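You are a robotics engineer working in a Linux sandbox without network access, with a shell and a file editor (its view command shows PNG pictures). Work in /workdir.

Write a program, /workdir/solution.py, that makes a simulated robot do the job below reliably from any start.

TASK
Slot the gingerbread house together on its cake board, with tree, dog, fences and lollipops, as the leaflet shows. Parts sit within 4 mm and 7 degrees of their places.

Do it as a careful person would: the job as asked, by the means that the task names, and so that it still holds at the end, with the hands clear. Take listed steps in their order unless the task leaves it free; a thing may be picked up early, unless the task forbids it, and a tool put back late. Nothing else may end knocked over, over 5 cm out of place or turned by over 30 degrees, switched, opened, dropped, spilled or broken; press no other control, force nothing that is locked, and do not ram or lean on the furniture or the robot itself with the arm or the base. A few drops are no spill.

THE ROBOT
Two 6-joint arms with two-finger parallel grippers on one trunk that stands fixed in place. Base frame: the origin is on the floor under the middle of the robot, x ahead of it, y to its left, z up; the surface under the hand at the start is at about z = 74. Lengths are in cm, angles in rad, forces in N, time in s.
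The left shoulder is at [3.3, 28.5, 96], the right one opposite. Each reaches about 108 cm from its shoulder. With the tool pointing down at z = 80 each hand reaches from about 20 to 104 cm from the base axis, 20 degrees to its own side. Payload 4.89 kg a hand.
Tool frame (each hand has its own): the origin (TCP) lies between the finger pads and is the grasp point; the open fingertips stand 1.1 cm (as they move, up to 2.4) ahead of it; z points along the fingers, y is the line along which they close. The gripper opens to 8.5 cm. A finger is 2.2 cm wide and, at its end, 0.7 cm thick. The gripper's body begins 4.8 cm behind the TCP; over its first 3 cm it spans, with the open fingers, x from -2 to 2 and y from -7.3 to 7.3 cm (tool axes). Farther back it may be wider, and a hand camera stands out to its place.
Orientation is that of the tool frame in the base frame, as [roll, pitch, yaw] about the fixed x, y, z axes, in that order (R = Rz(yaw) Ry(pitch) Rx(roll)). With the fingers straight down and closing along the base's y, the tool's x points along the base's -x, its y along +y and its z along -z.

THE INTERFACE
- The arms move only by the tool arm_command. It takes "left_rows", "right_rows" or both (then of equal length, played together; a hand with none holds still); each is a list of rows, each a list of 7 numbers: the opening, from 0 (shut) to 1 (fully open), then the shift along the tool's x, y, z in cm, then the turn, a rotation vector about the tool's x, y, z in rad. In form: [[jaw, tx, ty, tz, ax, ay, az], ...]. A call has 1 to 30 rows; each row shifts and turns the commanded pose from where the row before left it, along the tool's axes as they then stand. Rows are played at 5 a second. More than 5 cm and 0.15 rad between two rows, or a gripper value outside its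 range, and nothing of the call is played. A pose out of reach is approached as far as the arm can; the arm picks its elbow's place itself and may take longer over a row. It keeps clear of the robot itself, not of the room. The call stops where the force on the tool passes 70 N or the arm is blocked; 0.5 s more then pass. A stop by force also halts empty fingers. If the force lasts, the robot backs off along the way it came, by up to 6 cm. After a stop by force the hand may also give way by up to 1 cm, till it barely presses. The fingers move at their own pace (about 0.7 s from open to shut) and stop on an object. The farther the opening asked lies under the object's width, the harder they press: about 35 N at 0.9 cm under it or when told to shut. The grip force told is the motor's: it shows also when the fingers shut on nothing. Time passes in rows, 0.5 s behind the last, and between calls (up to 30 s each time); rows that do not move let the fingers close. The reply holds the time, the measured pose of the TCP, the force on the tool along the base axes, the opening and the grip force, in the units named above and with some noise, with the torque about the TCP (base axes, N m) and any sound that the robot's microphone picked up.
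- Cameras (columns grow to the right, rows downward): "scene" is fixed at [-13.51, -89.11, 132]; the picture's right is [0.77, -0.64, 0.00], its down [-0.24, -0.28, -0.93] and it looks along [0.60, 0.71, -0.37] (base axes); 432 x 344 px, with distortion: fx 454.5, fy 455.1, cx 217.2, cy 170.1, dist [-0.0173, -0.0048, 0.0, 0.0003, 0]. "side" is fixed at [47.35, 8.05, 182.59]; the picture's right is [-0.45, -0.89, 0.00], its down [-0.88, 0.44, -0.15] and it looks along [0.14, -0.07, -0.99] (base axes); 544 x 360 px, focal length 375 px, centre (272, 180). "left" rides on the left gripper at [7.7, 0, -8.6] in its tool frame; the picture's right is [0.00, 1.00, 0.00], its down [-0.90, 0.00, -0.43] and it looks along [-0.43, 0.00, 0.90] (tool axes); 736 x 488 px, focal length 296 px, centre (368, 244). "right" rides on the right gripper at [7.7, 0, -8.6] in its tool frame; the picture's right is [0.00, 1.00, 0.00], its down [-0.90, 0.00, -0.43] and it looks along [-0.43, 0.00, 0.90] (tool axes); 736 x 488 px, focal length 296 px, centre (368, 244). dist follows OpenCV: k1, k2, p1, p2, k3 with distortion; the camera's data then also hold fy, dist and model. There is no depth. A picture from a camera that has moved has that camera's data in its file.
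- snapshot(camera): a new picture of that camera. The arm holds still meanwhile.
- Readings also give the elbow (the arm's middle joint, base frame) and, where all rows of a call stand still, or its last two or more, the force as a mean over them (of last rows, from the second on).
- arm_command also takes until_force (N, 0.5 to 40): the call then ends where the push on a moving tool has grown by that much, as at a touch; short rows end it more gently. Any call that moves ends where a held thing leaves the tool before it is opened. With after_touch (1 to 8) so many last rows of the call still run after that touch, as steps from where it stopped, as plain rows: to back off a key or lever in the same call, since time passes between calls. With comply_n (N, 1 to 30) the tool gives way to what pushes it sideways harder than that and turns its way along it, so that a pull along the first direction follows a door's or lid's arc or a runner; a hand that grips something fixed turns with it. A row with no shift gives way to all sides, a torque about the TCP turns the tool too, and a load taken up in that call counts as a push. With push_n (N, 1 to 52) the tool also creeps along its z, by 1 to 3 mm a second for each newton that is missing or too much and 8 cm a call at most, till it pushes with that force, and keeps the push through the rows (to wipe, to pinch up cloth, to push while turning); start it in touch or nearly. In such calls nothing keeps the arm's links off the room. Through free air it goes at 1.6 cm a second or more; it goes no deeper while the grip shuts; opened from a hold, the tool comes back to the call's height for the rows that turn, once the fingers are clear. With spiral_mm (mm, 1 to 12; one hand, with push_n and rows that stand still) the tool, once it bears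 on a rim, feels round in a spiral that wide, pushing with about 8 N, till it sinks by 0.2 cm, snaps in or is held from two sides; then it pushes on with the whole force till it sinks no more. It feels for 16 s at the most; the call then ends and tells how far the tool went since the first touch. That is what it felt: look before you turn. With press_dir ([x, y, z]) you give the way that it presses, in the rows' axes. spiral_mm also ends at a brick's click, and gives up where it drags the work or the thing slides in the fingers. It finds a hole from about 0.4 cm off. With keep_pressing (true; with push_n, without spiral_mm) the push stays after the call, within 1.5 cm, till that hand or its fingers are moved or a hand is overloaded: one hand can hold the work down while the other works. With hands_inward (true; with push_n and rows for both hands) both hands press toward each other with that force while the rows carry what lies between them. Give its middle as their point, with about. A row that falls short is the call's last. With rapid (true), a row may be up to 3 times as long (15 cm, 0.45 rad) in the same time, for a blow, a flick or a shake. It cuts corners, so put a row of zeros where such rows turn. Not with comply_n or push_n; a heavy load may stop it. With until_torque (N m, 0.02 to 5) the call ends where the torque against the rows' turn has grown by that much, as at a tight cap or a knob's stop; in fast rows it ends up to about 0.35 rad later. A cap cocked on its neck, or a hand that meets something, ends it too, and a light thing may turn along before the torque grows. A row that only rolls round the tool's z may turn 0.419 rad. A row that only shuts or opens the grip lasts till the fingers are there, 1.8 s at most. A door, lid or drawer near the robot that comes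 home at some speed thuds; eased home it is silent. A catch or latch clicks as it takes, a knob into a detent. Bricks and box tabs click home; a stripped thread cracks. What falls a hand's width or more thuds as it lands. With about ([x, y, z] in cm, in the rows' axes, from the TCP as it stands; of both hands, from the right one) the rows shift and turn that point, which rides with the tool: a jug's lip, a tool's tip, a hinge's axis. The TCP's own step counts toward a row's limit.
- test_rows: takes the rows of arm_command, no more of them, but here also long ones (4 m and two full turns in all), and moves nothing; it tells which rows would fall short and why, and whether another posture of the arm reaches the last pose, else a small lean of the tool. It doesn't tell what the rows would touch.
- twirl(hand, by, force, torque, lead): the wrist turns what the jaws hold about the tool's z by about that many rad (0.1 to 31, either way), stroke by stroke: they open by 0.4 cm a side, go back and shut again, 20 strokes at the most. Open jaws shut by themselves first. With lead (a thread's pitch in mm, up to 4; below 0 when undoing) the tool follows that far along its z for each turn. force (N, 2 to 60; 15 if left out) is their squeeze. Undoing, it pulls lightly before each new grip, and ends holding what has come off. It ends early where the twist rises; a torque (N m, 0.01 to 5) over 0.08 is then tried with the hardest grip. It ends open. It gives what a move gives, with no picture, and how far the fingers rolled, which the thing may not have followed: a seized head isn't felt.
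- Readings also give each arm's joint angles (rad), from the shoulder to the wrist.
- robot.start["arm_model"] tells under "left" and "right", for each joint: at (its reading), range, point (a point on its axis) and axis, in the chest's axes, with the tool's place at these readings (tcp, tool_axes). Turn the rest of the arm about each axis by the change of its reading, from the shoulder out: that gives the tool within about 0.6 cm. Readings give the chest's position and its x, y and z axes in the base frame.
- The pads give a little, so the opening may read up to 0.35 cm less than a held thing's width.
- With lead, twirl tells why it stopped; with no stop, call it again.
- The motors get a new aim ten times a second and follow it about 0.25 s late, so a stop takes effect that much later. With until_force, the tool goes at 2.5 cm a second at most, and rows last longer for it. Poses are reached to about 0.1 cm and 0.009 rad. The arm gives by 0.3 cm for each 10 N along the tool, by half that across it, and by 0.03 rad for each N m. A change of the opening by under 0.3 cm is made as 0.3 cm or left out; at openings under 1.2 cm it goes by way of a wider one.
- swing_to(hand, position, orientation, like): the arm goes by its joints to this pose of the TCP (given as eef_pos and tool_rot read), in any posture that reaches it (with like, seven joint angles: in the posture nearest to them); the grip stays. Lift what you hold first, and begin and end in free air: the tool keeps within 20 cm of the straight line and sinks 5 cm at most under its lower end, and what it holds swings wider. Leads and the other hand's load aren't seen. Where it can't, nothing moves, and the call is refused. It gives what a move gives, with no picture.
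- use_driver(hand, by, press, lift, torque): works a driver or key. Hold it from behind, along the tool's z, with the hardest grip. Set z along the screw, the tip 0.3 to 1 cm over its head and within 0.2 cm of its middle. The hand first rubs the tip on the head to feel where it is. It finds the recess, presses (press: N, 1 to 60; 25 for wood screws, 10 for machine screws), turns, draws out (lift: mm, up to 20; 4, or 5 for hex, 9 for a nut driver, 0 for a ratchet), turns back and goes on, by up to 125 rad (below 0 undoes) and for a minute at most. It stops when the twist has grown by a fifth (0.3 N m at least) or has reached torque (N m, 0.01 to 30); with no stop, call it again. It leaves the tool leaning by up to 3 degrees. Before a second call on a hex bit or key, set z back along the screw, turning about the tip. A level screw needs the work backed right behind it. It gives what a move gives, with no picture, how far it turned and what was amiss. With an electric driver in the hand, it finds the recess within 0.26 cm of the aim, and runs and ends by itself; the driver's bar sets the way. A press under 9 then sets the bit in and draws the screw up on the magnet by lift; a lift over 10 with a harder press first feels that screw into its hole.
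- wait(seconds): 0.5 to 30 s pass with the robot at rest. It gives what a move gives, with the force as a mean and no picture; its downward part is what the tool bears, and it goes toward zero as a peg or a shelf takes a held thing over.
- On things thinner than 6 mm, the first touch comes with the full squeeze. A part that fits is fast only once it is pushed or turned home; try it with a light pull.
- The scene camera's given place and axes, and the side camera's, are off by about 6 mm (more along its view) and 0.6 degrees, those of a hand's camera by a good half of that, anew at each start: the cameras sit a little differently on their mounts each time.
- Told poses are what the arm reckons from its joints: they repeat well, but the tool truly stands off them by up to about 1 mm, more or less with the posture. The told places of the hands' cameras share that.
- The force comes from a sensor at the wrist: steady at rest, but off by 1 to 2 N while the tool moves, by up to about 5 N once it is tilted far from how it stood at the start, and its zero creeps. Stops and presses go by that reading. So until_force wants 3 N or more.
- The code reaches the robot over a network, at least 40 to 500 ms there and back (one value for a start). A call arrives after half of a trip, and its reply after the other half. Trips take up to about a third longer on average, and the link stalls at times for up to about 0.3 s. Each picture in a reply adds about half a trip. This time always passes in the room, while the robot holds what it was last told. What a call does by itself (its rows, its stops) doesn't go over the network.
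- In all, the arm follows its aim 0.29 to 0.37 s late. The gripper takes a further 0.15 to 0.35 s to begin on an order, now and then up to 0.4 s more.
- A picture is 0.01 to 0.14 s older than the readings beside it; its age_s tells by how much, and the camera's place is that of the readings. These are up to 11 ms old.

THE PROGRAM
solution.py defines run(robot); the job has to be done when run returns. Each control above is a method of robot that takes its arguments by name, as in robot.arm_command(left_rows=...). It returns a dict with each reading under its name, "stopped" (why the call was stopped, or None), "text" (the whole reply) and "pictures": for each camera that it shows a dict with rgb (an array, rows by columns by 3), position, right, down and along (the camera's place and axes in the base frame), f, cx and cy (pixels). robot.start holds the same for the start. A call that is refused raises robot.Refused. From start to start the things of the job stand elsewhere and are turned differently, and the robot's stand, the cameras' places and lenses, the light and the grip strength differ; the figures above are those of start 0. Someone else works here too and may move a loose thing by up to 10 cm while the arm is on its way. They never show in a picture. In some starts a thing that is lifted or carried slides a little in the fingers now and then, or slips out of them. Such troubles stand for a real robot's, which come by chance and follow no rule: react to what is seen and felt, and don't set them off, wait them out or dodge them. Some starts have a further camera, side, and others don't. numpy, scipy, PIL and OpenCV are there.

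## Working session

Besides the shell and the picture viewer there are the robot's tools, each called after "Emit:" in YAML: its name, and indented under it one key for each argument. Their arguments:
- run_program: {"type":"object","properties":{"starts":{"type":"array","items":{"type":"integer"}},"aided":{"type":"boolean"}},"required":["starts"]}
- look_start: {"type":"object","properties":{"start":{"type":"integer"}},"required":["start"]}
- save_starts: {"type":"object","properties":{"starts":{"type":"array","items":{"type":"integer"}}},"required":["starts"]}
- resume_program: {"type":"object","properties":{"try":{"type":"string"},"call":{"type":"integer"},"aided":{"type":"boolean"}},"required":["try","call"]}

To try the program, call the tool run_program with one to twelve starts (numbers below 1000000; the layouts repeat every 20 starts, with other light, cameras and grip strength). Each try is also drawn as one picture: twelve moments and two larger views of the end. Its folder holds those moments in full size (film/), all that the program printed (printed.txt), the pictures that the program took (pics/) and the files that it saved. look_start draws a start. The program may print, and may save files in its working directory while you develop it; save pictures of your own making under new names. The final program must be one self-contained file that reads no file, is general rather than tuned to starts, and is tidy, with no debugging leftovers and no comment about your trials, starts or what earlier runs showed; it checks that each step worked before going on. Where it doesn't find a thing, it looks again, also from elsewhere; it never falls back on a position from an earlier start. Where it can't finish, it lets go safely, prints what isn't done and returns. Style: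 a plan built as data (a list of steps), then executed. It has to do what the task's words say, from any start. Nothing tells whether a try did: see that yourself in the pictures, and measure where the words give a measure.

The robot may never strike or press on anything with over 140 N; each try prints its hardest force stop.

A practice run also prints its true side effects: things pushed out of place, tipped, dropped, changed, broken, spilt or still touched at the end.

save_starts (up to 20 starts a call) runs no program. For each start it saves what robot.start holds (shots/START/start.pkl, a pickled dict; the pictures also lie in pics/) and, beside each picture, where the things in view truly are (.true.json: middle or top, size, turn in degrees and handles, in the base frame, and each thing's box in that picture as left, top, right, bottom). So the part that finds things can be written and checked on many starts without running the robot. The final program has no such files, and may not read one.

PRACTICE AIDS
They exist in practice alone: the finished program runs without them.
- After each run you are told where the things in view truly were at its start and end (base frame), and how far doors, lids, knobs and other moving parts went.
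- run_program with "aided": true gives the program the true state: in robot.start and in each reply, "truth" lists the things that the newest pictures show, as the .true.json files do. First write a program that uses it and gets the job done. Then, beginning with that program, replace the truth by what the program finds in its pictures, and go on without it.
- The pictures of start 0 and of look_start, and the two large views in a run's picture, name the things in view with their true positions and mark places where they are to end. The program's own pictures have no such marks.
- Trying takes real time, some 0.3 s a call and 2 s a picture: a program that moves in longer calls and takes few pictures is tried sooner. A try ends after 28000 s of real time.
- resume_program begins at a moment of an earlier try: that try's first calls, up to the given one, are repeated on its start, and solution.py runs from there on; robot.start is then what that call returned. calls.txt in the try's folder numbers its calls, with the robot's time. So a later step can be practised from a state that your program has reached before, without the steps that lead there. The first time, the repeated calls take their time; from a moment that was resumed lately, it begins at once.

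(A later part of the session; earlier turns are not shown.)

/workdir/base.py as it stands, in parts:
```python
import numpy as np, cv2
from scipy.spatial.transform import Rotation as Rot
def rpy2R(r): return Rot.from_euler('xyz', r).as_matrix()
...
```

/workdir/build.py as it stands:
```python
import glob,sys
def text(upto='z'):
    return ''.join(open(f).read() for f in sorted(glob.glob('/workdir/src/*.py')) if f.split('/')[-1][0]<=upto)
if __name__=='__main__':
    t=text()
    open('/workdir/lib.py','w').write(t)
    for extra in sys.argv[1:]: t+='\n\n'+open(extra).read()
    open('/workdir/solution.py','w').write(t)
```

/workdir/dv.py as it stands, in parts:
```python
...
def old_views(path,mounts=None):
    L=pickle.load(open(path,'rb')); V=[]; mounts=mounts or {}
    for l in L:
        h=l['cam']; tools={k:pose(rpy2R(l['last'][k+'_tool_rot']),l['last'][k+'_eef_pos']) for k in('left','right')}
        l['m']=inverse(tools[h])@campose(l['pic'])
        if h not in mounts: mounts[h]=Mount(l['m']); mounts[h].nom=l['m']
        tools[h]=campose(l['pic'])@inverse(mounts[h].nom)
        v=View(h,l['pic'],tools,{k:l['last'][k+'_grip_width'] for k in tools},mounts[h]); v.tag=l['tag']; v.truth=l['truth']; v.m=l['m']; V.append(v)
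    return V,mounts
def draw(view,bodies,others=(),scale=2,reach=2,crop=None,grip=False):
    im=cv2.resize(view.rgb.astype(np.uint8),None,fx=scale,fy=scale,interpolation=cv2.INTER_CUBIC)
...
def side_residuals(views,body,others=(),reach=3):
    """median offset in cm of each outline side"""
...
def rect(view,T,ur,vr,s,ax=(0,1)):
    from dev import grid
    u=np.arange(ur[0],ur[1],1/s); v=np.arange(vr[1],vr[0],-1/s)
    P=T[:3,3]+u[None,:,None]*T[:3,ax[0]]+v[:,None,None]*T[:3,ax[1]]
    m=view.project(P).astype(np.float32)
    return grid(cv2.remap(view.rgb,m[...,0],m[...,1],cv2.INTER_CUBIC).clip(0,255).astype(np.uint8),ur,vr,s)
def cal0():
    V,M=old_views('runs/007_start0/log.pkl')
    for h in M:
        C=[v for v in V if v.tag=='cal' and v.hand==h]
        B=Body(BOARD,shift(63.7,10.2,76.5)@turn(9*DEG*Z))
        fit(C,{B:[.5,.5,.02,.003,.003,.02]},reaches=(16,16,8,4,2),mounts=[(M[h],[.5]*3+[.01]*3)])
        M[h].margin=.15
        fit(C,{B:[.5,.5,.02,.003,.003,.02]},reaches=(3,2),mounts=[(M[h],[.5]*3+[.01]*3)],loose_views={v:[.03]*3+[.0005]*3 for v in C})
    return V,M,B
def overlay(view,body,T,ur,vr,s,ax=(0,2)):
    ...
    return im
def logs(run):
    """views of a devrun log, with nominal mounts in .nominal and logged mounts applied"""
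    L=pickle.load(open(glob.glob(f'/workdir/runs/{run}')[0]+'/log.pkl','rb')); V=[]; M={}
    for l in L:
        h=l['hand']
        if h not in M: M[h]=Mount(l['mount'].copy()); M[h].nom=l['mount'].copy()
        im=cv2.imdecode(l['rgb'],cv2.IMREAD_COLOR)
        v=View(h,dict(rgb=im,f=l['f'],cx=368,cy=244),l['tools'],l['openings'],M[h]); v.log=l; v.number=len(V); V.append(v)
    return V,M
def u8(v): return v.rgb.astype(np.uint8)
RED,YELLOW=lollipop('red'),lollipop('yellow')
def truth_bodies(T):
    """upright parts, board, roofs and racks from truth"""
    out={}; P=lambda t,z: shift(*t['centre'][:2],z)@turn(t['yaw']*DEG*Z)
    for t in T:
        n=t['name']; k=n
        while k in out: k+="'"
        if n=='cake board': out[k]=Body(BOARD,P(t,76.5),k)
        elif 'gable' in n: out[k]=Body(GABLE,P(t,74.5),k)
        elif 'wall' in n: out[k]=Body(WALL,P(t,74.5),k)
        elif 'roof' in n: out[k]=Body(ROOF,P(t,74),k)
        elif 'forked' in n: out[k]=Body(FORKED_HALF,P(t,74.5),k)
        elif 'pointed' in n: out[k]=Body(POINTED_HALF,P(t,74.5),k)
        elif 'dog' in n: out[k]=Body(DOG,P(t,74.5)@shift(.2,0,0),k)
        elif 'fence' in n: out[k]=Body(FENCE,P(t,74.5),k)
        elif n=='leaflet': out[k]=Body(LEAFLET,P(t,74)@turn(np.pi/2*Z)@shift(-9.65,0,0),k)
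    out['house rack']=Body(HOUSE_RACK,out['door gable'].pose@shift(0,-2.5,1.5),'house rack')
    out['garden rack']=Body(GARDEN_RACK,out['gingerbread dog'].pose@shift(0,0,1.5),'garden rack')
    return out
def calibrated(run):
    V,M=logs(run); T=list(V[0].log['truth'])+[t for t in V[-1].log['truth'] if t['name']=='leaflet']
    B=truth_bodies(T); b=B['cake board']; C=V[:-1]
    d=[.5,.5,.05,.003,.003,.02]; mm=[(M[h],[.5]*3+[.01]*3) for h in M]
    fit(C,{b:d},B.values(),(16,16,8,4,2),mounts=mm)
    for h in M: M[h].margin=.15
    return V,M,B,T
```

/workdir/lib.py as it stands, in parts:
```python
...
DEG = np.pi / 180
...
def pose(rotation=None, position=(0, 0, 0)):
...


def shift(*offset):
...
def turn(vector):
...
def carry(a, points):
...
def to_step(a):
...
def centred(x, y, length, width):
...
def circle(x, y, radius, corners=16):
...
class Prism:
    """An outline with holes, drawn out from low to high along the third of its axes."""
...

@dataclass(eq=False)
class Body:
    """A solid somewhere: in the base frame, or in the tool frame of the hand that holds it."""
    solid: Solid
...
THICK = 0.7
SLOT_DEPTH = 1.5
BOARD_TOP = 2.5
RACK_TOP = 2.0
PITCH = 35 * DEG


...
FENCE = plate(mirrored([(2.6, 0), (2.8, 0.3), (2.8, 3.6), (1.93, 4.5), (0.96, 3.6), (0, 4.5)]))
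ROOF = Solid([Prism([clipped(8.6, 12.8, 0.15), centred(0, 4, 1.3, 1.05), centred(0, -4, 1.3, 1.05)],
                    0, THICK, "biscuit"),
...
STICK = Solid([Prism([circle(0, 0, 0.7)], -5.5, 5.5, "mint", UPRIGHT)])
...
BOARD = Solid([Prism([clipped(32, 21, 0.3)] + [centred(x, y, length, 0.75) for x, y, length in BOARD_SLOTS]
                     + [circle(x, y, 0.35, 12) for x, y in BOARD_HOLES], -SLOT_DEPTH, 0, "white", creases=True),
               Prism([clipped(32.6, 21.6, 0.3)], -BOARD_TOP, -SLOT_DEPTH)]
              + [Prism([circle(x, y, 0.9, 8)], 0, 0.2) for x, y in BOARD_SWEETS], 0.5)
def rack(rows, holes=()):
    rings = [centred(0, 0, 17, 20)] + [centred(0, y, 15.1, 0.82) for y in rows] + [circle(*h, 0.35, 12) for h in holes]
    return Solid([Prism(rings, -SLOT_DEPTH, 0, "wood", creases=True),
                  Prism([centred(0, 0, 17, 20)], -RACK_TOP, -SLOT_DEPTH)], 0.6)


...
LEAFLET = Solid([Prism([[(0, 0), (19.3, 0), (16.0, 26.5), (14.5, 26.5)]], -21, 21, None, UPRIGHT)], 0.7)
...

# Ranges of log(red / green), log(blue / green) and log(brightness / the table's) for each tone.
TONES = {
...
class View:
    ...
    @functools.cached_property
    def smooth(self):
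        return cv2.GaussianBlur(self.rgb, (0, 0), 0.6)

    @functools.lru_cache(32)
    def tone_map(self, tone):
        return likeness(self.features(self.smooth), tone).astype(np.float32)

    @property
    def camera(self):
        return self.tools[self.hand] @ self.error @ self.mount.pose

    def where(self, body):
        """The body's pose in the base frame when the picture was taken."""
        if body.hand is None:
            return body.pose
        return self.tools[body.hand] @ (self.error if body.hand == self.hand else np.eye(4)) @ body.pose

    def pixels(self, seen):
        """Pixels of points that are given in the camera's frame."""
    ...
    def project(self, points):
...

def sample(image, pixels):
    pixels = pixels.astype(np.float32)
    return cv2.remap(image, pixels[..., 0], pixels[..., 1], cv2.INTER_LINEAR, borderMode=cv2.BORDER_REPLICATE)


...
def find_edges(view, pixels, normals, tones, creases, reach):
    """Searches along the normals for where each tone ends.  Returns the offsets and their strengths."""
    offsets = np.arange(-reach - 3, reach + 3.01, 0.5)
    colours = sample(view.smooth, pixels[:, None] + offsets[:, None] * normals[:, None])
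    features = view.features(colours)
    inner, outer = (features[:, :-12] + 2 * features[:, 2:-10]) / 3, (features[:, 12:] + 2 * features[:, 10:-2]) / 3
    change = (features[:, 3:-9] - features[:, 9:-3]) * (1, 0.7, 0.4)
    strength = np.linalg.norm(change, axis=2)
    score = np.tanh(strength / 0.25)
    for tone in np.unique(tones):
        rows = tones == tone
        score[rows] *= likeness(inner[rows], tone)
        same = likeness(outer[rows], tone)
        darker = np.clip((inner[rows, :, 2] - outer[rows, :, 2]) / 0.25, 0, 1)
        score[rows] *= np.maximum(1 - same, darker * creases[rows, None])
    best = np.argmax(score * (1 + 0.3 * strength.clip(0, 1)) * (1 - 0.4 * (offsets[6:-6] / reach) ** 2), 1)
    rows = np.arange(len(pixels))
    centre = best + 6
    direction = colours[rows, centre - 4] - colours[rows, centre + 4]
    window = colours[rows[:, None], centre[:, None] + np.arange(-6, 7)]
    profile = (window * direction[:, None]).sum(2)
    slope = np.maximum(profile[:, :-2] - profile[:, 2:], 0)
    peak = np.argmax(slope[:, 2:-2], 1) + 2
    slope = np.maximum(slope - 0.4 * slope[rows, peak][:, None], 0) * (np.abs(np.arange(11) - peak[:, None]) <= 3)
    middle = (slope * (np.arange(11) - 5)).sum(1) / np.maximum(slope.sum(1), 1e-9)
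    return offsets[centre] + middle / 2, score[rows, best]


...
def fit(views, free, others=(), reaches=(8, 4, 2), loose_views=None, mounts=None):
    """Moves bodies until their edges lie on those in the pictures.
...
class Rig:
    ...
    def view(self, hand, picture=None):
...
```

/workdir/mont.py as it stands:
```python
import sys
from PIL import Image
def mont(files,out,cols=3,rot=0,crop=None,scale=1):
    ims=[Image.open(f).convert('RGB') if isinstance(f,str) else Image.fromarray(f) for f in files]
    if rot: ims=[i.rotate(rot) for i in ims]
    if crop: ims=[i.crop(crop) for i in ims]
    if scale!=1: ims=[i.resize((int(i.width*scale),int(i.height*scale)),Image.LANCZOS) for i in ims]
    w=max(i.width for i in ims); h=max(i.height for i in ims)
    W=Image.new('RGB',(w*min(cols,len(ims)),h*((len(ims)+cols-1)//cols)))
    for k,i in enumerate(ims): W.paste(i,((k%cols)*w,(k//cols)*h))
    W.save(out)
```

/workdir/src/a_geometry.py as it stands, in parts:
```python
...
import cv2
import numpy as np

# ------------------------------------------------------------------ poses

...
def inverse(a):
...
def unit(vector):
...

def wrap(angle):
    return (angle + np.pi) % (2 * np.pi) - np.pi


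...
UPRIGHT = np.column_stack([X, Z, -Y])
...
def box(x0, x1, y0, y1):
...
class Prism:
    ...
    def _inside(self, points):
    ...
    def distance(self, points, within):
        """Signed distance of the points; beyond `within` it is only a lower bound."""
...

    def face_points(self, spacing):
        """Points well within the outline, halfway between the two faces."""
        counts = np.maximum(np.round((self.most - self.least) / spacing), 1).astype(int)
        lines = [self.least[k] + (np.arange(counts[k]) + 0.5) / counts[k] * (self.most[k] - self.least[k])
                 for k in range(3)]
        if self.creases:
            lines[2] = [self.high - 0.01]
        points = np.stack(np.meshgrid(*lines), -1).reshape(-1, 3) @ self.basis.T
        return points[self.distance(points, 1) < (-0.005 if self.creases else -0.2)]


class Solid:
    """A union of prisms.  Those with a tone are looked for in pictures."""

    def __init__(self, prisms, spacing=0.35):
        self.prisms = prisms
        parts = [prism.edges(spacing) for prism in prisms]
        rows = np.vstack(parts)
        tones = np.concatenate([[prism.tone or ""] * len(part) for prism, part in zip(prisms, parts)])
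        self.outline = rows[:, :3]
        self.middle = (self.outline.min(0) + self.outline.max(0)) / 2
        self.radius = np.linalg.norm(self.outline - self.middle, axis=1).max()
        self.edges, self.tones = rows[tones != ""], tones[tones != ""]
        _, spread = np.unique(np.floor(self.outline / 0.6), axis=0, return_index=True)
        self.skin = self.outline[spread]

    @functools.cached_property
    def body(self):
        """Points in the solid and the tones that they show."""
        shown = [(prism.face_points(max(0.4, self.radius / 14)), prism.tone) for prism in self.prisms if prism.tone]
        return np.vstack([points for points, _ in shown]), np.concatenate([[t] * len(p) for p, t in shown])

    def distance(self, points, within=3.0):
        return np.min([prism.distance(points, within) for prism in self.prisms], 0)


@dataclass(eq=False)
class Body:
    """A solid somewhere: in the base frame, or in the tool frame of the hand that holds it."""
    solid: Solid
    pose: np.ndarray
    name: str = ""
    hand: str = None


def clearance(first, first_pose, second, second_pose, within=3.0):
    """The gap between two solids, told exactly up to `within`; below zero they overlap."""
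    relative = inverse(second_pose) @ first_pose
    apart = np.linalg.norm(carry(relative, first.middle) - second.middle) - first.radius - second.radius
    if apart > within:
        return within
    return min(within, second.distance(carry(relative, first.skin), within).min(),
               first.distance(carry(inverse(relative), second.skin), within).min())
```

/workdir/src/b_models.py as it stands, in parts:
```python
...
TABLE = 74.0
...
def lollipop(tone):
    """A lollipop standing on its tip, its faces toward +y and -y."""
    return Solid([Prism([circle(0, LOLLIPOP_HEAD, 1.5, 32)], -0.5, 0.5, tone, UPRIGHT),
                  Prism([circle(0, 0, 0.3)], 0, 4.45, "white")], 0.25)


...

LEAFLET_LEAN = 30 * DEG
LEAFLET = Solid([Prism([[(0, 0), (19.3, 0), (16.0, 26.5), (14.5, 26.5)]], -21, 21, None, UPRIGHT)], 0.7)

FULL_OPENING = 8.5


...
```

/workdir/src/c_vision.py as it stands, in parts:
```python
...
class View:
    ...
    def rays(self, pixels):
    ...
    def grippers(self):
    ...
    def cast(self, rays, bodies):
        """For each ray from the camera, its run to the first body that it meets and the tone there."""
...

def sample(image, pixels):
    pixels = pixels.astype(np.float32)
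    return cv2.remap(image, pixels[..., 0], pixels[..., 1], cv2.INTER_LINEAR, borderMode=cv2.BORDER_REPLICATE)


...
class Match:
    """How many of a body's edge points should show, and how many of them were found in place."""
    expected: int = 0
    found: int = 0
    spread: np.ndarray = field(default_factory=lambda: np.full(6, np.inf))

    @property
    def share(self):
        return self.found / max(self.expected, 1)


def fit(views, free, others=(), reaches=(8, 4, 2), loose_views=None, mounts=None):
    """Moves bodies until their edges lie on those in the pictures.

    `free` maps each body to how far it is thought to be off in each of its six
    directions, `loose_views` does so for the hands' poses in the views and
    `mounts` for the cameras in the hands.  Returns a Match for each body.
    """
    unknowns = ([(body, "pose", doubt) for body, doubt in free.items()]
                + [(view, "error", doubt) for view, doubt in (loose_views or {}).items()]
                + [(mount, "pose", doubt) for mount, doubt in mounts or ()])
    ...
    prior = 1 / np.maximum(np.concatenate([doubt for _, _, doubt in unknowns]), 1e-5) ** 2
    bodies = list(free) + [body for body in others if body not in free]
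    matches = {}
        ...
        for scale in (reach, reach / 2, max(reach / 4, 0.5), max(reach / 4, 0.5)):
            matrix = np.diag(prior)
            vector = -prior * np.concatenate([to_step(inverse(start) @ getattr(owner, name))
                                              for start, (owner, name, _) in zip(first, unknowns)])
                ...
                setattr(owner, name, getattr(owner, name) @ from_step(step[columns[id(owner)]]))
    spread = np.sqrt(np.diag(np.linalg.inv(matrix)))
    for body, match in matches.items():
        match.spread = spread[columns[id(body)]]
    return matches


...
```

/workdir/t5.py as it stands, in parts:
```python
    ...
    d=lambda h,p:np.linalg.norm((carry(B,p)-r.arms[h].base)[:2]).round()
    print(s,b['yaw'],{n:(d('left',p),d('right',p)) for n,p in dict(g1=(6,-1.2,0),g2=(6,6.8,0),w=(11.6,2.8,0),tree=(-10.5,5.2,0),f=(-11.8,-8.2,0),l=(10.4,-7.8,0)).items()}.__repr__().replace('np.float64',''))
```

```bash
cd /workdir && python3 - <<'E'
s=open('src/b_models.py').read()
s=s.replace('BOARD_TOP = 2.5','BOARD_TOP = 2.6').replace('SLOT_DEPTH = 1.5\n','SLOT_DEPTH = 1.4\n').replace('RACK_TOP = 2.0\n','RACK_TOP = 2.0\nRACK_DEPTH = 1.5\n')
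s=s.replace('''Prism(rings, -SLOT_DEPTH, 0, "wood", creases=True),
                  Prism([centred(0, 0, 17, 20)], -RACK_TOP, -SLOT_DEPTH)]''','''Prism(rings, -RACK_DEPTH, 0, "wood", creases=True),
                  Prism([centred(0, 0, 17, 20)], -RACK_TOP, -RACK_DEPTH)]''')
s=s.replace('centred(0, 4, 1.3, 1.05), centred(0, -4, 1.3, 1.05)','centred(0, 4, 1.3, 1.0), centred(0, -4, 1.3, 1.0)')
open('src/b_models.py','w').write(s)
s=open('src/c_vision.py').read()
a=s.index('# Ranges of log'); b=s.index('    @property\n    def camera')
s=s[:a]+'''# For each tone, boxes of hue (degrees), saturation and brightness as a multiple of the table's.
WHITE = ((-99, 399), (-1, 0.11), (0.85, 9))
TONES = {
    "biscuit": [((14, 31), (0.15, 2), (0.1, 9))],
    "wood": [((31, 64), (0.27, 0.64), (0.35, 9))],
    "fir": [((76, 140), (0.30, 2), (0.1, 1.6))],
    "white": [WHITE],
    "red": [((-30, 13), (0.22, 2), (0.2, 9))],
    "yellow": [((41, 66), (0.36, 2), (0.5, 9))],
    "mint": [WHITE, ((-30, 16), (0.05, 2), (0.3, 9))],
    "table": [((92, 155), (0.11, 0.29), (0.25, 1.7))],
}
SOFTNESS = np.float32([2.5, 0.035, 0.15])
TABLE_COLOUR = np.float32([0.866, 1.07, 0.882])
GAMMA = 2.2


def shades(colours):
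    """Hue, saturation and brightness of balanced colours."""
    result = cv2.cvtColor(np.float32(colours).reshape(1, -1, 3), cv2.COLOR_RGB2HSV).reshape(colours.shape)
    result[..., 0] = (result[..., 0] + 60) % 360 - 60
    return result


def likeness(shade, tone):
    """How well shades match a tone, from 0 to 1."""
    within = [(np.minimum(shade - low, high - shade) / SOFTNESS).min(-1)
              for low, high in np.float32(TONES[tone]).transpose(0, 2, 1)]
    return np.clip(0.5 + np.max(within, 0) / 2, 0, 1)


@dataclass
class Mount:
    """Where a camera sits in its tool frame, by how much that may be off, and its colour gains."""
    pose: np.ndarray
    margin: float = 0.9
    gains: np.ndarray = None

    def balance(self, pictures):
        """Sets the gains so that the green table in these pictures gets its own colour."""
        colours = np.vstack([np.float32(rgb[::4, ::4]).reshape(-1, 3) for rgb in pictures])
        hue, saturation, brightness = shades(colours).T
        green = (np.abs(hue - 125) < 45) & (np.abs(saturation - 0.2) < 0.1) & (brightness > 60)
        self.gains = TABLE_COLOUR / (np.median(colours[green], 0) if green.any() else 130 * TABLE_COLOUR)


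class View:
    """One picture of a hand camera, with the state of both hands at that moment."""

    def __init__(self, hand, picture, tools, openings, mount):
        self.hand, self.tools, self.openings, self.mount = hand, tools, openings, mount
        self.focal, self.centre = picture["f"], np.array([picture["cx"], picture["cy"]]) - 0.5
        self.rgb = np.asarray(picture["rgb"])
        self.size = np.array(self.rgb.shape[1::-1])
        self.error = np.eye(4)

    @functools.cached_property
    def light(self):
        """The picture in linear light, balanced and a little smoothed."""
        return cv2.GaussianBlur(np.float32((self.rgb + 1.0) * self.mount.gains) ** GAMMA, (0, 0), 0.6)

'''+s[b:]
a=s.index('@dataclass\nclass Mount:\n    """Where a camera sits in its tool frame, and by'); b=s.index('def sample(')
s=s[:a]+s[b:]
a=s.index('    colours = sample(view.smooth'); b=s.index('    best = np.argmax(score')
s=s[:a]+'''    light = sample(view.light, pixels[:, None] + offsets[:, None] * normals[:, None])
    colours = light ** (1 / GAMMA)
    inner = shades((colours[:, :-12] + 2 * colours[:, 2:-10]) / 3)
    outer = shades((colours[:, 12:] + 2 * colours[:, 10:-2]) / 3)
    change = np.log((colours[:, 3:-9] + 0.03) / (colours[:, 9:-3] + 0.03)) @ CONTRASTS
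    strength = np.linalg.norm(change, axis=2)
    score = np.tanh(strength / 0.25)
    for tone in np.unique(tones):
        rows = tones == tone
        darker = np.clip(np.log(inner[rows, :, 2] / outer[rows, :, 2]) / 0.25, 0, 1)
        score[rows] *= likeness(inner[rows], tone)
        score[rows] *= np.maximum(1 - likeness(outer[rows], tone), darker * creases[rows, None])
'''+s[b:]
s=s.replace('''    direction = colours[rows, centre - 4] - colours[rows, centre + 4]
    window = colours[rows[:, None]''','''    direction = light[rows, centre - 4] - light[rows, centre + 4]
    window = light[rows[:, None]''')
s=s.replace('GAMMA = 2.2\n','CONTRASTS = np.float32([[1, 0, 0.12], [-1, -0.7, 0.22], [0, 0.7, 0.06]])\nGAMMA = 2.2\n')
open('src/c_vision.py','w').write(s)
s=open('dv.py').read()
s=s.replace("v.log=l; v.number=len(V); V.append(v)\n    return V,M","v.log=l; v.number=len(V); V.append(v)\n    for h in M: M[h].balance([v.rgb for v in V if v.hand==h][:3])\n    return V,M")
s=s.replace("v.m=l['m']; V.append(v)\n","v.m=l['m']; V.append(v)\n    for h in mounts: mounts[h].balance([v.rgb for v in V if v.hand==h][:5])\n")
s=s.replace("P(t,76.5)","P(t,76.6)").replace("shift(63.7,10.2,76.5)","shift(63.7,10.2,76.6)")
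s=s.replace("cv2.remap(view.rgb,m","cv2.remap(np.float32(view.rgb),m")
open('dv.py','w').write(s)
E
python3 build.py; cat > t10.py <<'E'
from dv import *
import lib
for g in (1,1.6,2.2):
  lib.GAMMA=g; print('gamma',g)
  for s in (1,2,7,13,16,19):
    V,M,B,T=calibrated(f'012_start{s}'); b=B['cake board']; C=V[2:-1]
    mm=[(M[h],[.5]*3+[.01]*3) for h in M]
    m=fit(C,{b:[.5,.5,.5,.003,.003,.02]},B.values(),(3,2,2),{v:[.03]*3+[.0005]*3 for v in C},mounts=mm)
    out=[]
    for h in M:
        R=side_residuals([v for v in C if v.hand==h],b,B.values())
        out+=[np.median([x[0] for k,v in R.items() if (abs(k[1])>10)==o and abs(k[0][1])>.9 for x in v]).round(3) for o in(True,False)]
    parts=[x for n,x in B.items() if x.solid not in(BOARD,LEAFLET)]
    sh=[fit(C,{x:[.2,.2,.05,.01,.01,.02]},B.values(),(4,2))[x].share for x in parts] if g==2.2 else []
    print(s,to_step(b.pose)[:3],round(m[b].share,3),np.array(out),np.round(sh,2))
print([x.name for x in parts])
E
python3 t10.py
```

```text
gamma 1
1 [63.65   2.076 76.62 ] 0.995 [0.008 0.054 0.005 0.036] []
2 [68.732 13.541 76.622] 0.989 [0.009 0.03  0.007 0.001] []
7 [75.557  6.687 76.667] 0.994 [0.006 0.028 0.006 0.03 ] []
13 [58.456 13.687 76.585] 0.997 [0.012 0.048 0.005 0.006] []
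16 [74.647  1.962 76.581] 0.973 [0.005 0.017 0.008 0.063] []
19 [70.188  8.024 76.639] 0.996 [0.008 0.042 0.011 0.043] []
gamma 1.6
1 [63.664  2.077 76.602] 0.998 [0.009 0.028 0.007 0.017] []
2 [68.734 13.539 76.614] 0.993 [ 0.007  0.013  0.005 -0.002] []
7 [75.565  6.688 76.653] 0.994 [0.006 0.012 0.005 0.014] []
13 [58.456 13.682 76.58 ] 0.999 [0.01  0.023 0.003 0.001] []
16 [74.65   1.96  76.578] 0.988 [0.004 0.006 0.01  0.05 ] []
19 [70.194  8.02  76.624] 0.997 [0.008 0.022 0.011 0.022] []
gamma 2.2
1 [63.671  2.077 76.592] 0.998 [0.006 0.006 0.005 0.004] [0.91 0.85 0.77 0.78 0.87 0.8  0.86 0.78 0.8  0.84 0.84 0.79 0.82]
2 [68.735 13.538 76.609] 0.994 [ 0.004  0.001  0.005 -0.004] [0.87 0.81 0.84 0.77 0.83 0.82 0.8  0.86 0.83 0.76 0.91 0.75 0.91]
7 [75.569  6.689 76.645] 0.994 [0.003 0.    0.003 0.002] [0.81 0.83 0.78 0.69 0.8  0.85 0.84 0.72 0.75 0.84 0.92 0.73 0.92]
13 [58.455 13.68  76.578] 0.999 [ 0.005  0.004  0.002 -0.003] [0.88 0.85 0.84 0.84 0.82 0.85 0.84 0.82 0.79 0.88 0.84 0.8  0.87]
16 [74.652  1.959 76.575] 0.992 [0.003 0.    0.011 0.04 ] [0.89 0.88 0.82 0.82 0.9  0.83 0.83 0.78 0.76 0.87 0.85 0.76 0.86]
19 [70.199  8.019 76.614] 0.996 [0.004 0.002 0.007 0.004] [0.86 0.85 0.85 0.85 0.77 0.89 0.84 0.76 0.75 0.83 0.86 0.76 0.88]
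['window gable', 'door gable', 'gingerbread wall', "gingerbread wall'", 'roof panel', "roof panel'", 'forked tree half', 'pointed tree half', 'gingerbread dog', 'gingerbread fence', "gingerbread fence'", 'house rack', 'garden rack']
```

```bash
cd /workdir && cat > t11.py <<'E'
from dv import *
V,M,B=cal0(); ims=[]
L=Body(RED,np.eye(4))
best=None
for sgn in(1,-1):
    L.pose=shift(86.7,-20.6,74.5)@turn(9*DEG*Z)@turn(sgn*np.pi/2*X)@shift(0,0,-3.7)
    m=fit(V[23:25],{L:[.3,.1,.3,.02,.05,.02]},reaches=(8,4,2)); print(m[L].share,to_step(L.pose))
    if best is None or m[L].share>best[0]: best=(m[L].share,L.pose)
L.pose=best[1]
for v in V[23:25]: ims.append(overlay(v,L,np.eye(4),(-2.5,2.5),(-1,8),55))
print({k:(len(v),np.median([x[0] for x in v]).round(3)) for k,v in side_residuals(V[23:25],L).items() if len(v)>4})
S=Body(STICK,shift(69.6,-30.9,74.7)@turn(-101*DEG*Z)); m=fit(V[25:26]+V[19:23],{S:[.3,.3,.1,.02,.001,.03]}); print(m[S].share,to_step(S.pose))
ims.append(draw(V[25],[S],crop='auto',scale=2))
V,M,B,T=calibrated('012_start13')
for n in('door gable','window gable'):
    ims.append(rect(V[0],B[n].pose@shift(0,-.35,0),(-5,5),(3,13),40,(0,2)))
lf=B['leaflet']; im=u8(V[3]).copy()
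for v in(V[3],V[-1]):
    im=u8(v).copy()
    for p in v.project(carry(lf.pose,LEAFLET.outline)): cv2.circle(im,tuple(p.astype(int).tolist()),1,(255,0,255),-1)
    ims.append(im[::-1,::-1][:400,:620])
mont(ims[:5],'pics/a.png',5); mont(['pics/a.png'],'pics/a.png',1); mont(ims[5:],'pics/b.png',2); mont(['pics/a.png','pics/b.png'],'pics/a.png',1)
E
python3 t11.py | sed 's/np.float64//g'
```

```text
0.8846153846153846 [ 86.177 -16.906  74.423   1.584   0.124   0.122]
0.23870967741935484 [ 87.232 -23.731  74.51   -1.568  -0.119   0.121]
{(((0.88), (0.0), (0.47)), 4.28): (6, (-0.01)), (((-1.0), (0.0), (-0.1)), 0.92): (6, (-0.017)), (((0.98), (0.2), (0.0)), 0.3): (36, (-0.012)), (((-0.98), (-0.2), (0.0)), 0.3): (35, (-0.016))}
0.8016528925619835 [ 69.656 -30.916  74.715   0.001  -0.001  -1.772]
```

View /workdir/pics/a.png

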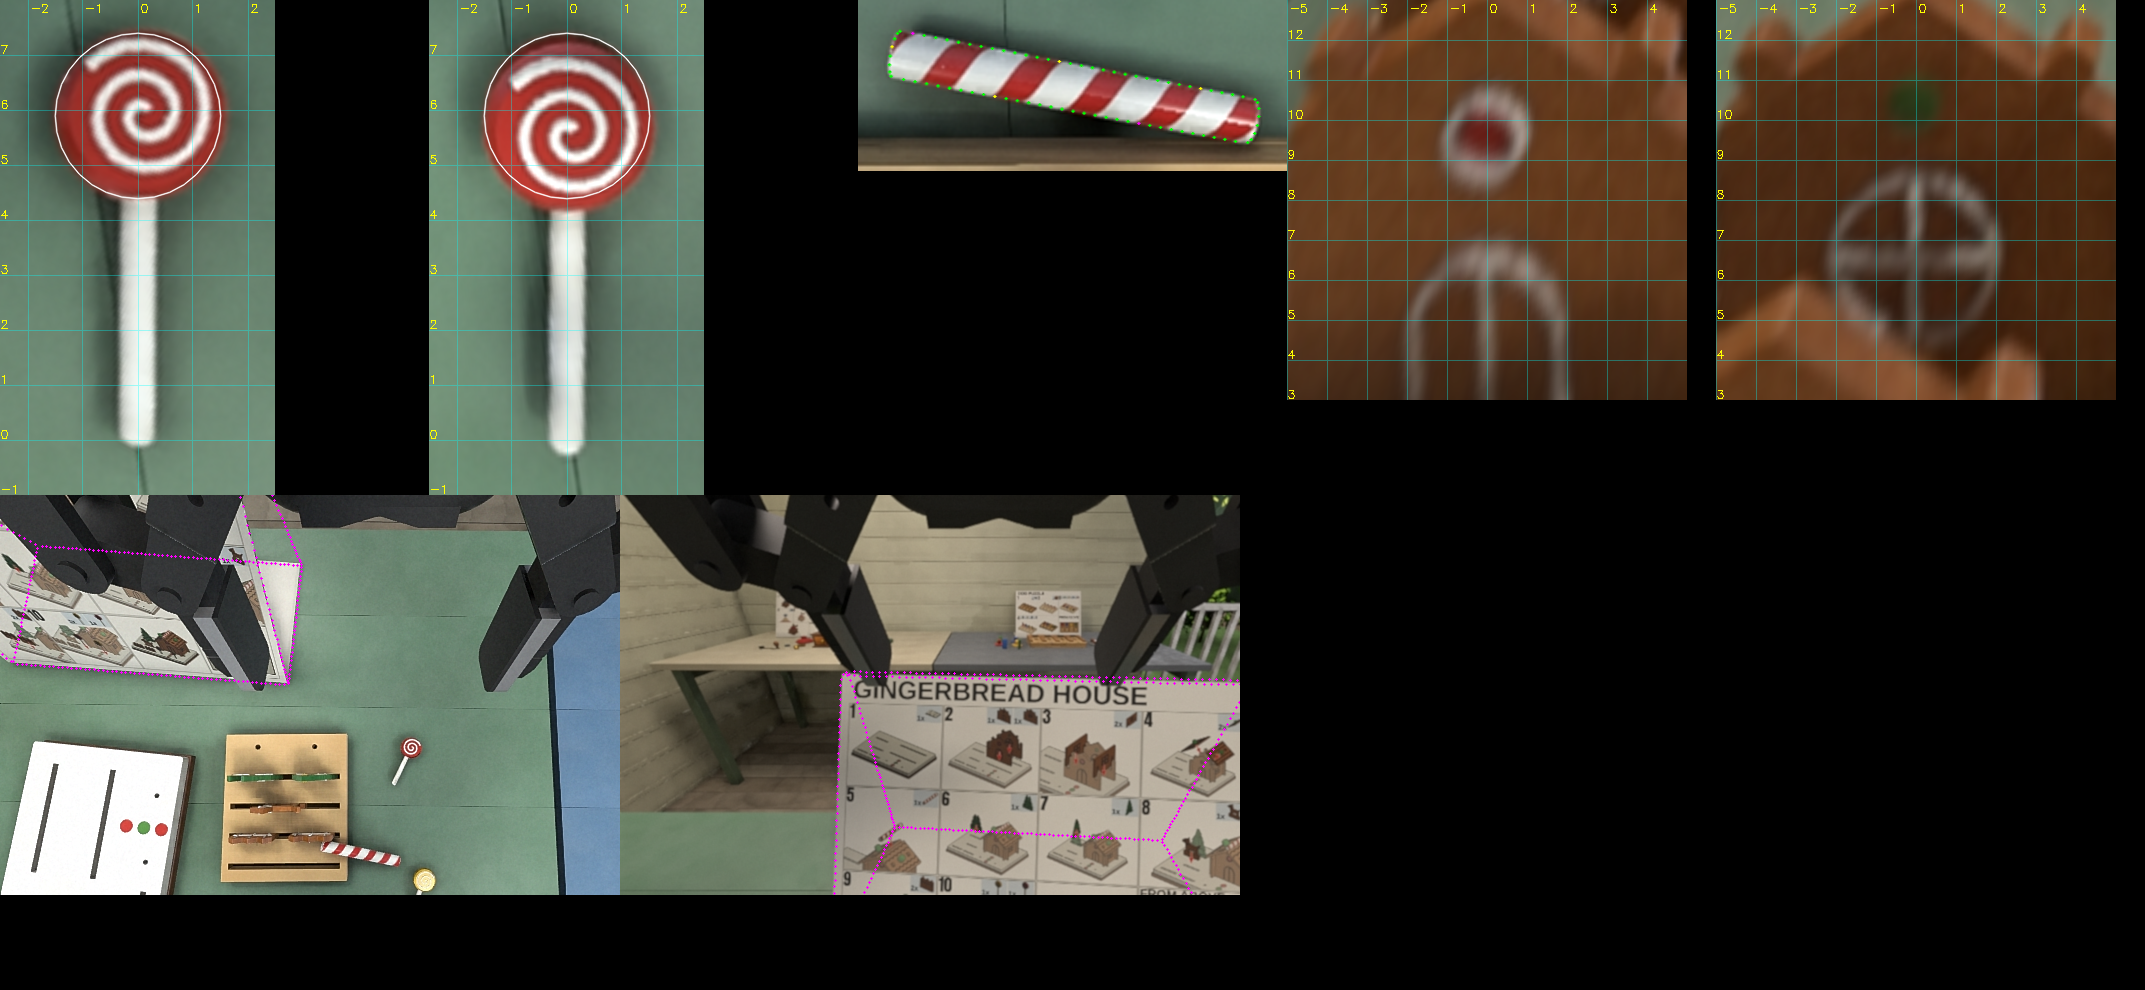

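```bash
cd /workdir && python3 - <<'E'
s=open('src/a_geometry.py').read()
s=s.replace('import numpy as np\n','import numpy as np\nfrom scipy.spatial.transform import Rotation\n',1)
s=s.replace('''def wrap(angle):
    return (angle + np.pi) % (2 * np.pi) - np.pi
''','''def turns(vectors):
    """The poses for many rotation vectors."""
    result = np.tile(np.eye(4), (len(vectors), 1, 1))
    result[:, :3, :3] = Rotation.from_rotvec(vectors).as_matrix()
    return result


def doubt(sizes, frame=np.eye(4)):
    """The weights for a pose that may be off by so much along and about the axes of a frame fixed to it."""
    back = frame[:3, :3].T
    scaled = np.block([[back, back @ np.cross(frame[:3, 3], np.eye(3))], [0 * back, back]]) / np.c_[list(sizes)]
    return scaled.T @ scaled
''')
a=s.index('    def face_points'); b=s.index('class Solid:')
s=s[:a]+'''    @functools.cached_property
    def filling(self):
        """Points spread through the prism, or over its top if that has creases."""
        points = np.random.default_rng(0).uniform(self.least, self.most, (400, 3))
        points[:, 2] = self.high if self.creases else points[:, 2]
        return points[self._inside(points)][:150 if self.creases else 70] @ self.basis.T

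    def seen_area(self, directions):
        """About how large the prism looks along these unit vectors."""
        face = abs(np.sum(self.starts[:, 0] * self.sides[:, 1] - self.starts[:, 1] * self.sides[:, 0])) / 2
        side = 0 if self.creases else np.sqrt(face) * (self.high - self.low)
        cosine = np.abs(directions @ self.basis[:, 2]).clip(0, 1)
        return face * cosine + side * np.sqrt(1 - cosine ** 2)


'''+s[b:]
a=s.index('    @functools.cached_property\n    def body'); b=s.index('    def distance(self, points, within=3.0):\n        return np.min')
s=s[:a]+s[b:]
s=s.replace("        self.prisms = prisms\n","        self.prisms = prisms\n        self.shown = [prism for prism in prisms if prism.tone]\n")
s=s.replace('''    name: str = ""
    hand: str = None
''','''    name: str = ""
    hand: str = None

    @property
    def middle(self):
        return carry(self.pose, self.solid.middle)

    def level_doubt(self, *sizes):
        """The doubt along and about the base's axes, at the body's middle."""
        return doubt(sizes, inverse(self.pose) @ shift(self.middle))
''')
open('src/a_geometry.py','w').write(s)

s=open('src/b_models.py').read()
s=s.replace('''Prism([circle(0, 0, 0.3)], 0, 4.45, "white")], 0.25)''','''Prism([circle(0, 0, 0.3)], 0.1, 4.45, "white")], 0.25)''')
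a=s.index('LEAFLET_LEAN'); b=s.index('FULL_OPENING =')
s=s[:a]+'''LEAFLET = Solid([Prism([[(0, 0), (19.3, 0), (16.0, 26.5), (14.5, 26.5)]], -21, 21, None, UPRIGHT)], 0.7)
SHEET = Solid([Prism([box(0, 18, -21, 21)], -0.1, 0, "paper", turn(-61.3 * DEG * Y)[:3, :3])], 1.0)

'''+s[b:]
open('src/b_models.py','w').write(s)

s=open('src/c_vision.py').read()
s=s.replace('''    "table": [((92''','''    "paper": [((-99, 399), (-1, 0.10), (0.6, 9)), ((0, 80), (-1, 0.16), (0.8, 9))],
    "table": [((92''')
s=s.replace('''    `free` maps each body to how far it is thought to be off in each of its six
    directions, `loose_views` does so for the hands' poses in the views and
    `mounts` for the cameras in the hands.  Returns a Match for each body.''','''    `free` maps each body to the doubt of its pose, `loose_views` does so for the
    hands' poses in the views and `mounts` for the cameras in the hands.  Returns
    a Match for each body.''')
a=s.index('    unknowns = ([(body'); b=s.index('    bodies = list(free)')
s=s[:a]+'''    unknowns = ([(body, "pose", weights) for body, weights in free.items()]
                + [(view, "error", weights) for view, weights in (loose_views or {}).items()]
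                + [(mount, "pose", weights) for mount, weights in (mounts or {}).items()])
    columns = {id(owner): slice(6 * k, 6 * k + 6) for k, (owner, _, _) in enumerate(unknowns)}
    first = [getattr(owner, name) for owner, name, _ in unknowns]
    prior = block_diag(*[weights for _, _, weights in unknowns])
'''+s[b:]
s=s.replace('''            matrix = np.diag(prior)
            vector = -prior * np.concatenate''','''            matrix = prior.copy()
            vector = -prior @ np.concatenate''')
s=s.replace('@dataclass\nclass Mount','@dataclass(eq=False)\nclass Mount')
s=s.replace('''    spread = np.sqrt(np.diag(np.linalg.inv(matrix)))
    for body, match in matches.items():
        match.spread = spread[columns[id(body)]]
''','').replace('''    spread: np.ndarray = field(default_factory=lambda: np.full(6, np.inf))
''','')
s=s.replace('''def sample(image, pixels):
    pixels = pixels.astype(np.float32)
    return cv2.remap(image, pixels[..., 0], pixels[..., 1], cv2.INTER_LINEAR, borderMode=cv2.BORDER_REPLICATE)''','''def sample(image, pixels, border=cv2.BORDER_REPLICATE):
    return cv2.remap(image, pixels.astype(np.float32), None, cv2.INTER_LINEAR, borderMode=border)''')
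s=s.replace('''    @property
    def camera(self):''','''    @functools.cached_property
    def shade(self):
        return shades(self.light ** (1 / GAMMA))

    @property
    def camera(self):''')
s+='''

class Clues:
    """What a view shows of some tones beyond what the known bodies and the table account for."""
    STEP = 4

    def __init__(self, view, known, tones):
        self.view, self.into = view, inverse(view.camera)
        columns, rows = view.size // self.STEP
        grid = np.stack(np.meshgrid(np.arange(columns), np.arange(rows)), -1).reshape(-1, 2)
        run, expected = view.cast(view.rays((grid + 0.5) * self.STEP - 0.5), list(known) + view.grippers())
        self.depth = np.float32(np.minimum(run, 999).reshape(rows, columns))
        shade = cv2.resize(view.shade, None, fx=0.5, fy=0.5, interpolation=cv2.INTER_NEAREST_EXACT)

        def region(tone, growth=1):
            mask = cv2.dilate(np.uint8(expected == tone).reshape(rows, columns), np.ones((growth, growth)))
            return cv2.resize(mask, shade.shape[1::-1], interpolation=cv2.INTER_NEAREST)

        usual = sum(region(tone) * likeness(shade, tone) for tone in np.unique(expected) if tone)
        self.maps = {tone: np.float32((likeness(shade, tone) - usual) * (1 - (region(tone, 3) | region("", 3))))
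                     for tone in tones}

    def at(self, points, tone):
        """For rows of points, from 1 where the tone shows there to -1 where the view passes through."""
        seen = carry(self.into, points)
        pixels = self.view.pixels(seen)
        in_front = sample(self.depth, (pixels + 0.5) / self.STEP - 0.5) > seen[..., 2] - 1
        return sample(self.maps[tone], (pixels - 1) / 2, cv2.BORDER_CONSTANT) * in_front


def support(clues, solid, poses):
    """The area that the solid accounts for in a mean view, at each of these poses."""
    total = np.zeros(len(poses))
    for prism in solid.shown:
        points = prism.filling @ poses[:, :3, :3].transpose(0, 2, 1) + poses[:, None, :3, 3]
        for clue in clues:
            directions = np.einsum("ni,nij->nj", unit(points[:, 0] - clue.view.camera[:3, 3]), poses[:, :3, :3])
            total += prism.seen_area(directions) * clue.at(points, prism.tone).mean(1)
    return total / len(clues)


def arranged(solid, rotations, middles):
    """Poses with these rotations that have the solid's middle at these points, or clear of the table."""
    poses = rotations.copy()
    poses[:, :3, 3] = middles - poses[:, :3, :3] @ solid.middle
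    poses[:, 2, 3] = np.maximum(poses[:, 2, 3], TABLE - (poses[:, 2, :3] @ solid.skin.T).min(1))
    return poses


def polish(clues, solid, start, spread):
    """Searches about a pose, so far along and about the base's axes, for the one with the most support."""
    random, best, area = np.random.default_rng(0), start, 0
    for scale in (1, 1, 0.6, 0.4, 0.25, 0.15):
        steps = random.normal(size=(120, 6)) * spread * scale
        steps[0] = 0
        poses = arranged(solid, turns(steps[:, 3:]) @ best, carry(best, solid.middle) + steps[:, :3])
        areas = support(clues, solid, poses)
        best, area = poses[areas.argmax()], areas.max()
    return area, best


YAWS = turns(np.arange(36)[:, None] * 10 * DEG * Z)
ANY_TURN = np.concatenate([YAWS[::2] @ turn(angle * DEG * axis) for angle, axis in
                           ((0, X), (90, X), (180, X), (-90, X), (90, Y))]
                          + [turns(Rotation.random(900, 0).as_rotvec())])


def search(clues, solid, level=False):
    """The likeliest poses of a solid within the arms' reach, best first; a level one stands on the table."""
    grid = np.stack(np.meshgrid(np.arange(25, 122, 0.6), np.arange(-62, 62, 0.6), [0], indexing="ij"), -1)[:, :, 0]
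    prism = solid.shown[0]
    heights = [prism.filling[:, 2].mean() - solid.skin[:, 2].min()] if level else [0.6, 1.6, 2.8, 4.2, 6, 9, 13]
    size = np.sqrt(prism.seen_area(np.eye(3)).max()) / 0.6
    votes = np.array([cv2.GaussianBlur(np.mean([clue.at(grid + (TABLE + height) * Z, prism.tone) for clue in clues], 0)
                                       .clip(0, 1), (0, 0), size / 3) for height in heights])
    found = []
    for _ in range(4):
        layer, row, column = np.unravel_index(votes.argmax(), votes.shape)
        if votes.max() < 0.03:
            break
        centre = grid[row, column] + (TABLE + heights[layer]) * Z
        votes[:, np.linalg.norm(grid - grid[row, column], axis=2) < 0.5 * size + 1] = 0
        rotations = YAWS if level else ANY_TURN
        middles = centre + rotations[:, :3, :3] @ (solid.middle - prism.filling.mean(0))
        poses = arranged(solid, rotations, middles * (1, 1, not level))
        reach = 0.06 * size + 0.3
        spread = (reach, reach, 0, 0, 0, 0.08) if level else (reach, reach, 0.5, 0.12, 0.12, 0.12)
        for index in np.argsort(-support(clues, solid, poses))[:1 if level else 3]:
            found.append(polish(clues, solid, poses[index], spread))
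    return [place for area, place in sorted(found, key=lambda item: -item[0]) if area > 0.5 * max(found)[0]]
'''
s=s.replace('''    return [place for area, place in sorted(found, key=lambda item: -item[0]) if area > 0.5 * max(found)[0]]''','''    found.sort(key=lambda item: -item[0])
    return [place for area, place in found if area > 0.5 * abs(found[0][0])]''')
open('src/c_vision.py','w').write(s)
s=open('src/a_geometry.py').read()
s=s.replace('from scipy.spatial','from scipy.linalg import block_diag\nfrom scipy.spatial')
open('src/a_geometry.py','w').write(s)
s=open('dv.py').read()
s=s.replace("d=[.5,.5,.05,.003,.003,.02]; mm=[(M[h],[.5]*3+[.01]*3) for h in M]","d=doubt([.5,.5,.05,.003,.003,.02]); mm={M[h]:doubt([.5]*3+[.01]*3) for h in M}")
open('dv.py','w').write(s)
E
python3 build.py; cat > t12.py <<'E'
from dv import *
for s in (1,2,7,10,12,13,16,19):
    V,M=logs(f'012_start{s}'); T=list(V[0].log['truth'])+[t for t in V[-1].log['truth'] if t['name']=='leaflet']; B=truth_bodies(T)
    known=[]; O=V[:6]
    for name,solid in(('cake board',BOARD),('leaflet',SHEET)):
        t=time.time(); cl=[Clues(v,known,[p.tone for p in solid.shown]) for v in O]; t1=time.time()
        P=search(cl,solid,True); 
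        print(s,name,round(t1-t,2),round(time.time()-t1,2),[to_step(inverse(B[name].pose)@p)[[0,1,2,5]] for p in P])
        known.append(B[name])
E
python3 t12.py | sed 's/array//g'
```

```text
1 cake board 0.39 0.12 [([-0.318,  0.037,  0.   ,  3.129]), ([-0.894,  1.304,  0.   , -2.974]), ([-5.58 ,  3.676,  0.   , -1.133])]
1 leaflet 0.34 0.05 [([-50.741,  56.01 ,   0.048,   2.18 ])]
2 cake board 0.35 0.13 [([ 0.32 ,  0.634,  0.   , -0.009]), ([0.589, 0.267, 0.   , 0.092]), ([-1.309,  1.842,  0.   , -0.911])]
2 leaflet 0.35 0.06 [([-58.956,  37.103,   0.048,   2.244]), ([-59.98 ,  36.038,   0.048,   2.469])]
7 cake board 0.35 0.13 [([ 0.295, -0.562,  0.   ,  3.102]), ([ 0.105, -0.477,  0.   ,  3.037])]
7 leaflet 0.35 0.08 [([-50.558,   2.496,   0.048,   3.092]), ([-50.901,  10.193,   0.048,   2.991]), ([-58.79 , -12.59 ,   0.048,   0.011])]
10 cake board 0.33 0.12 [([-0.028,  0.43 ,  0.   ,  0.007]), ([-0.242, -1.304,  0.   , -0.281]), ([-3.885, -4.892,  0.   ,  1.571]), ([6.618, 0.384, 0.   , 2.831])]
10 leaflet 0.35 0.07 [([-57.124, -30.945,   0.048,   2.93 ]), ([-57.603, -41.503,   0.048,   3.01 ]), ([-55.533, -19.761,   0.048,   2.909]), ([-50.37 ,  12.177,   0.048,   3.044])]
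12 cake board 0.33 0.12 [([0.028, 0.169, 0.   , 3.112]), ([0.016, 0.552, 0.   , 0.086]), ([ 0.746, -2.759,  0.   , -0.487])]
12 leaflet 0.36 0.08 [([-53.046,  58.122,   0.048,   1.458]), ([-53.147,  59.142,   0.048,   1.572]), ([-46.417,   1.265,   0.048,   3.115]), ([-48.381,  10.486,   0.048,   3.086])]
13 cake board 0.33 0.13 [([0.159, 0.009, 0.   , 3.103]), ([ 3.283,  1.451,  0.   , -2.746]), ([ 0.871, -3.142,  0.   , -0.611]), ([-5.302,  0.074,  0.   , -2.358])]
13 leaflet 0.36 0.07 [([-53.042,  36.14 ,   0.048,   2.827]), ([-52.222,  21.656,   0.048,   2.816]), ([-49.052, -18.915,   0.048,   2.833])]
16 cake board 0.35 0.13 [([-0.099, -0.157,  0.   ,  3.14 ]), ([ 0.013, -0.107,  0.   ,  3.12 ]), ([ 0.094,  5.496,  0.   , -1.585])]
16 leaflet 0.37 0.08 [([-54.306,   3.579,   0.048,   3.011]), ([-53.519,  -5.561,   0.048,   3.057]), ([-54.835,  13.091,   0.048,   2.981]), ([-57.028,  47.182,   0.048,   1.91 ])]
19 cake board 0.33 0.13 [([ 0.429, -0.415,  0.   ,  0.053]), ([-0.401,  3.229,  0.   ,  2.679]), ([-7.27 , -0.078,  0.   ,  0.02 ])]
19 leaflet 0.37 0.01 []
```

```bash
cd /workdir && python3 - <<'E'
s=open('src/c_vision.py').read()
a=s.index('    votes = np.array([cv2.Gaussian'); b=s.index('    found = []\n    for _ in range(4)')
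s=s[:a]+'''    layers = [np.mean([clue.at(grid + (TABLE + height) * Z, prism.tone) for clue in clues], 0)
              for height in [0] + heights]
    bare = cv2.findNonZero(cv2.erode(np.uint8(layers[0] < -0.1), np.ones((5, 5))))
    if bare is None:
        return []
    top = cv2.dilate(cv2.fillConvexPoly(np.zeros(grid.shape[:2], np.uint8), cv2.convexHull(bare), 1), np.ones((5, 5)))
    votes = np.array([cv2.GaussianBlur(layer.clip(0, 1) * top, (0, 0), size / 3) for layer in layers[1:]])
'''+s[b:]
open('src/c_vision.py','w').write(s)
E
python3 build.py; sed -i 's/for name,solid in((.cake board.,BOARD),(.leaflet.,SHEET)):/known=[B["cake board"]]\n    for name,solid in(("leaflet",SHEET),):/' t12.py; python3 t12.py | sed 's/array//g'; cat > t13.py <<'E'
from dv import *
ims=[]
for s in (1,7,19):
    V,M=logs(f'012_start{s}')
    for v in V[2:4]:
        c=Clues(v,[],['paper']); ims+=[cv2.resize(u8(v),None,fx=.5,fy=.5),np.uint8(np.repeat((c.maps['paper']*127+127).clip(0,255)[...,None],3,2))]
mont(ims,'pics/a.png',4)
E
python3 t13.py
```

```text
1 leaflet 0.52 0.04 [([ 7.961, 11.965,  0.048, -2.594])]
2 leaflet 0.46 0.02 []
7 leaflet 0.45 0.02 []
10 leaflet 0.44 0.02 []
12 leaflet 0.44 0.04 [([-51.18 ,  59.775,   0.048,   1.712])]
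13 leaflet 0.44 0.05 [([ 4.697,  5.857,  0.048, -2.984]), ([ 7.918, -1.93 ,  0.048, -2.874])]
16 leaflet 0.47 0.02 []
19 leaflet 0.44 0.02 []
```

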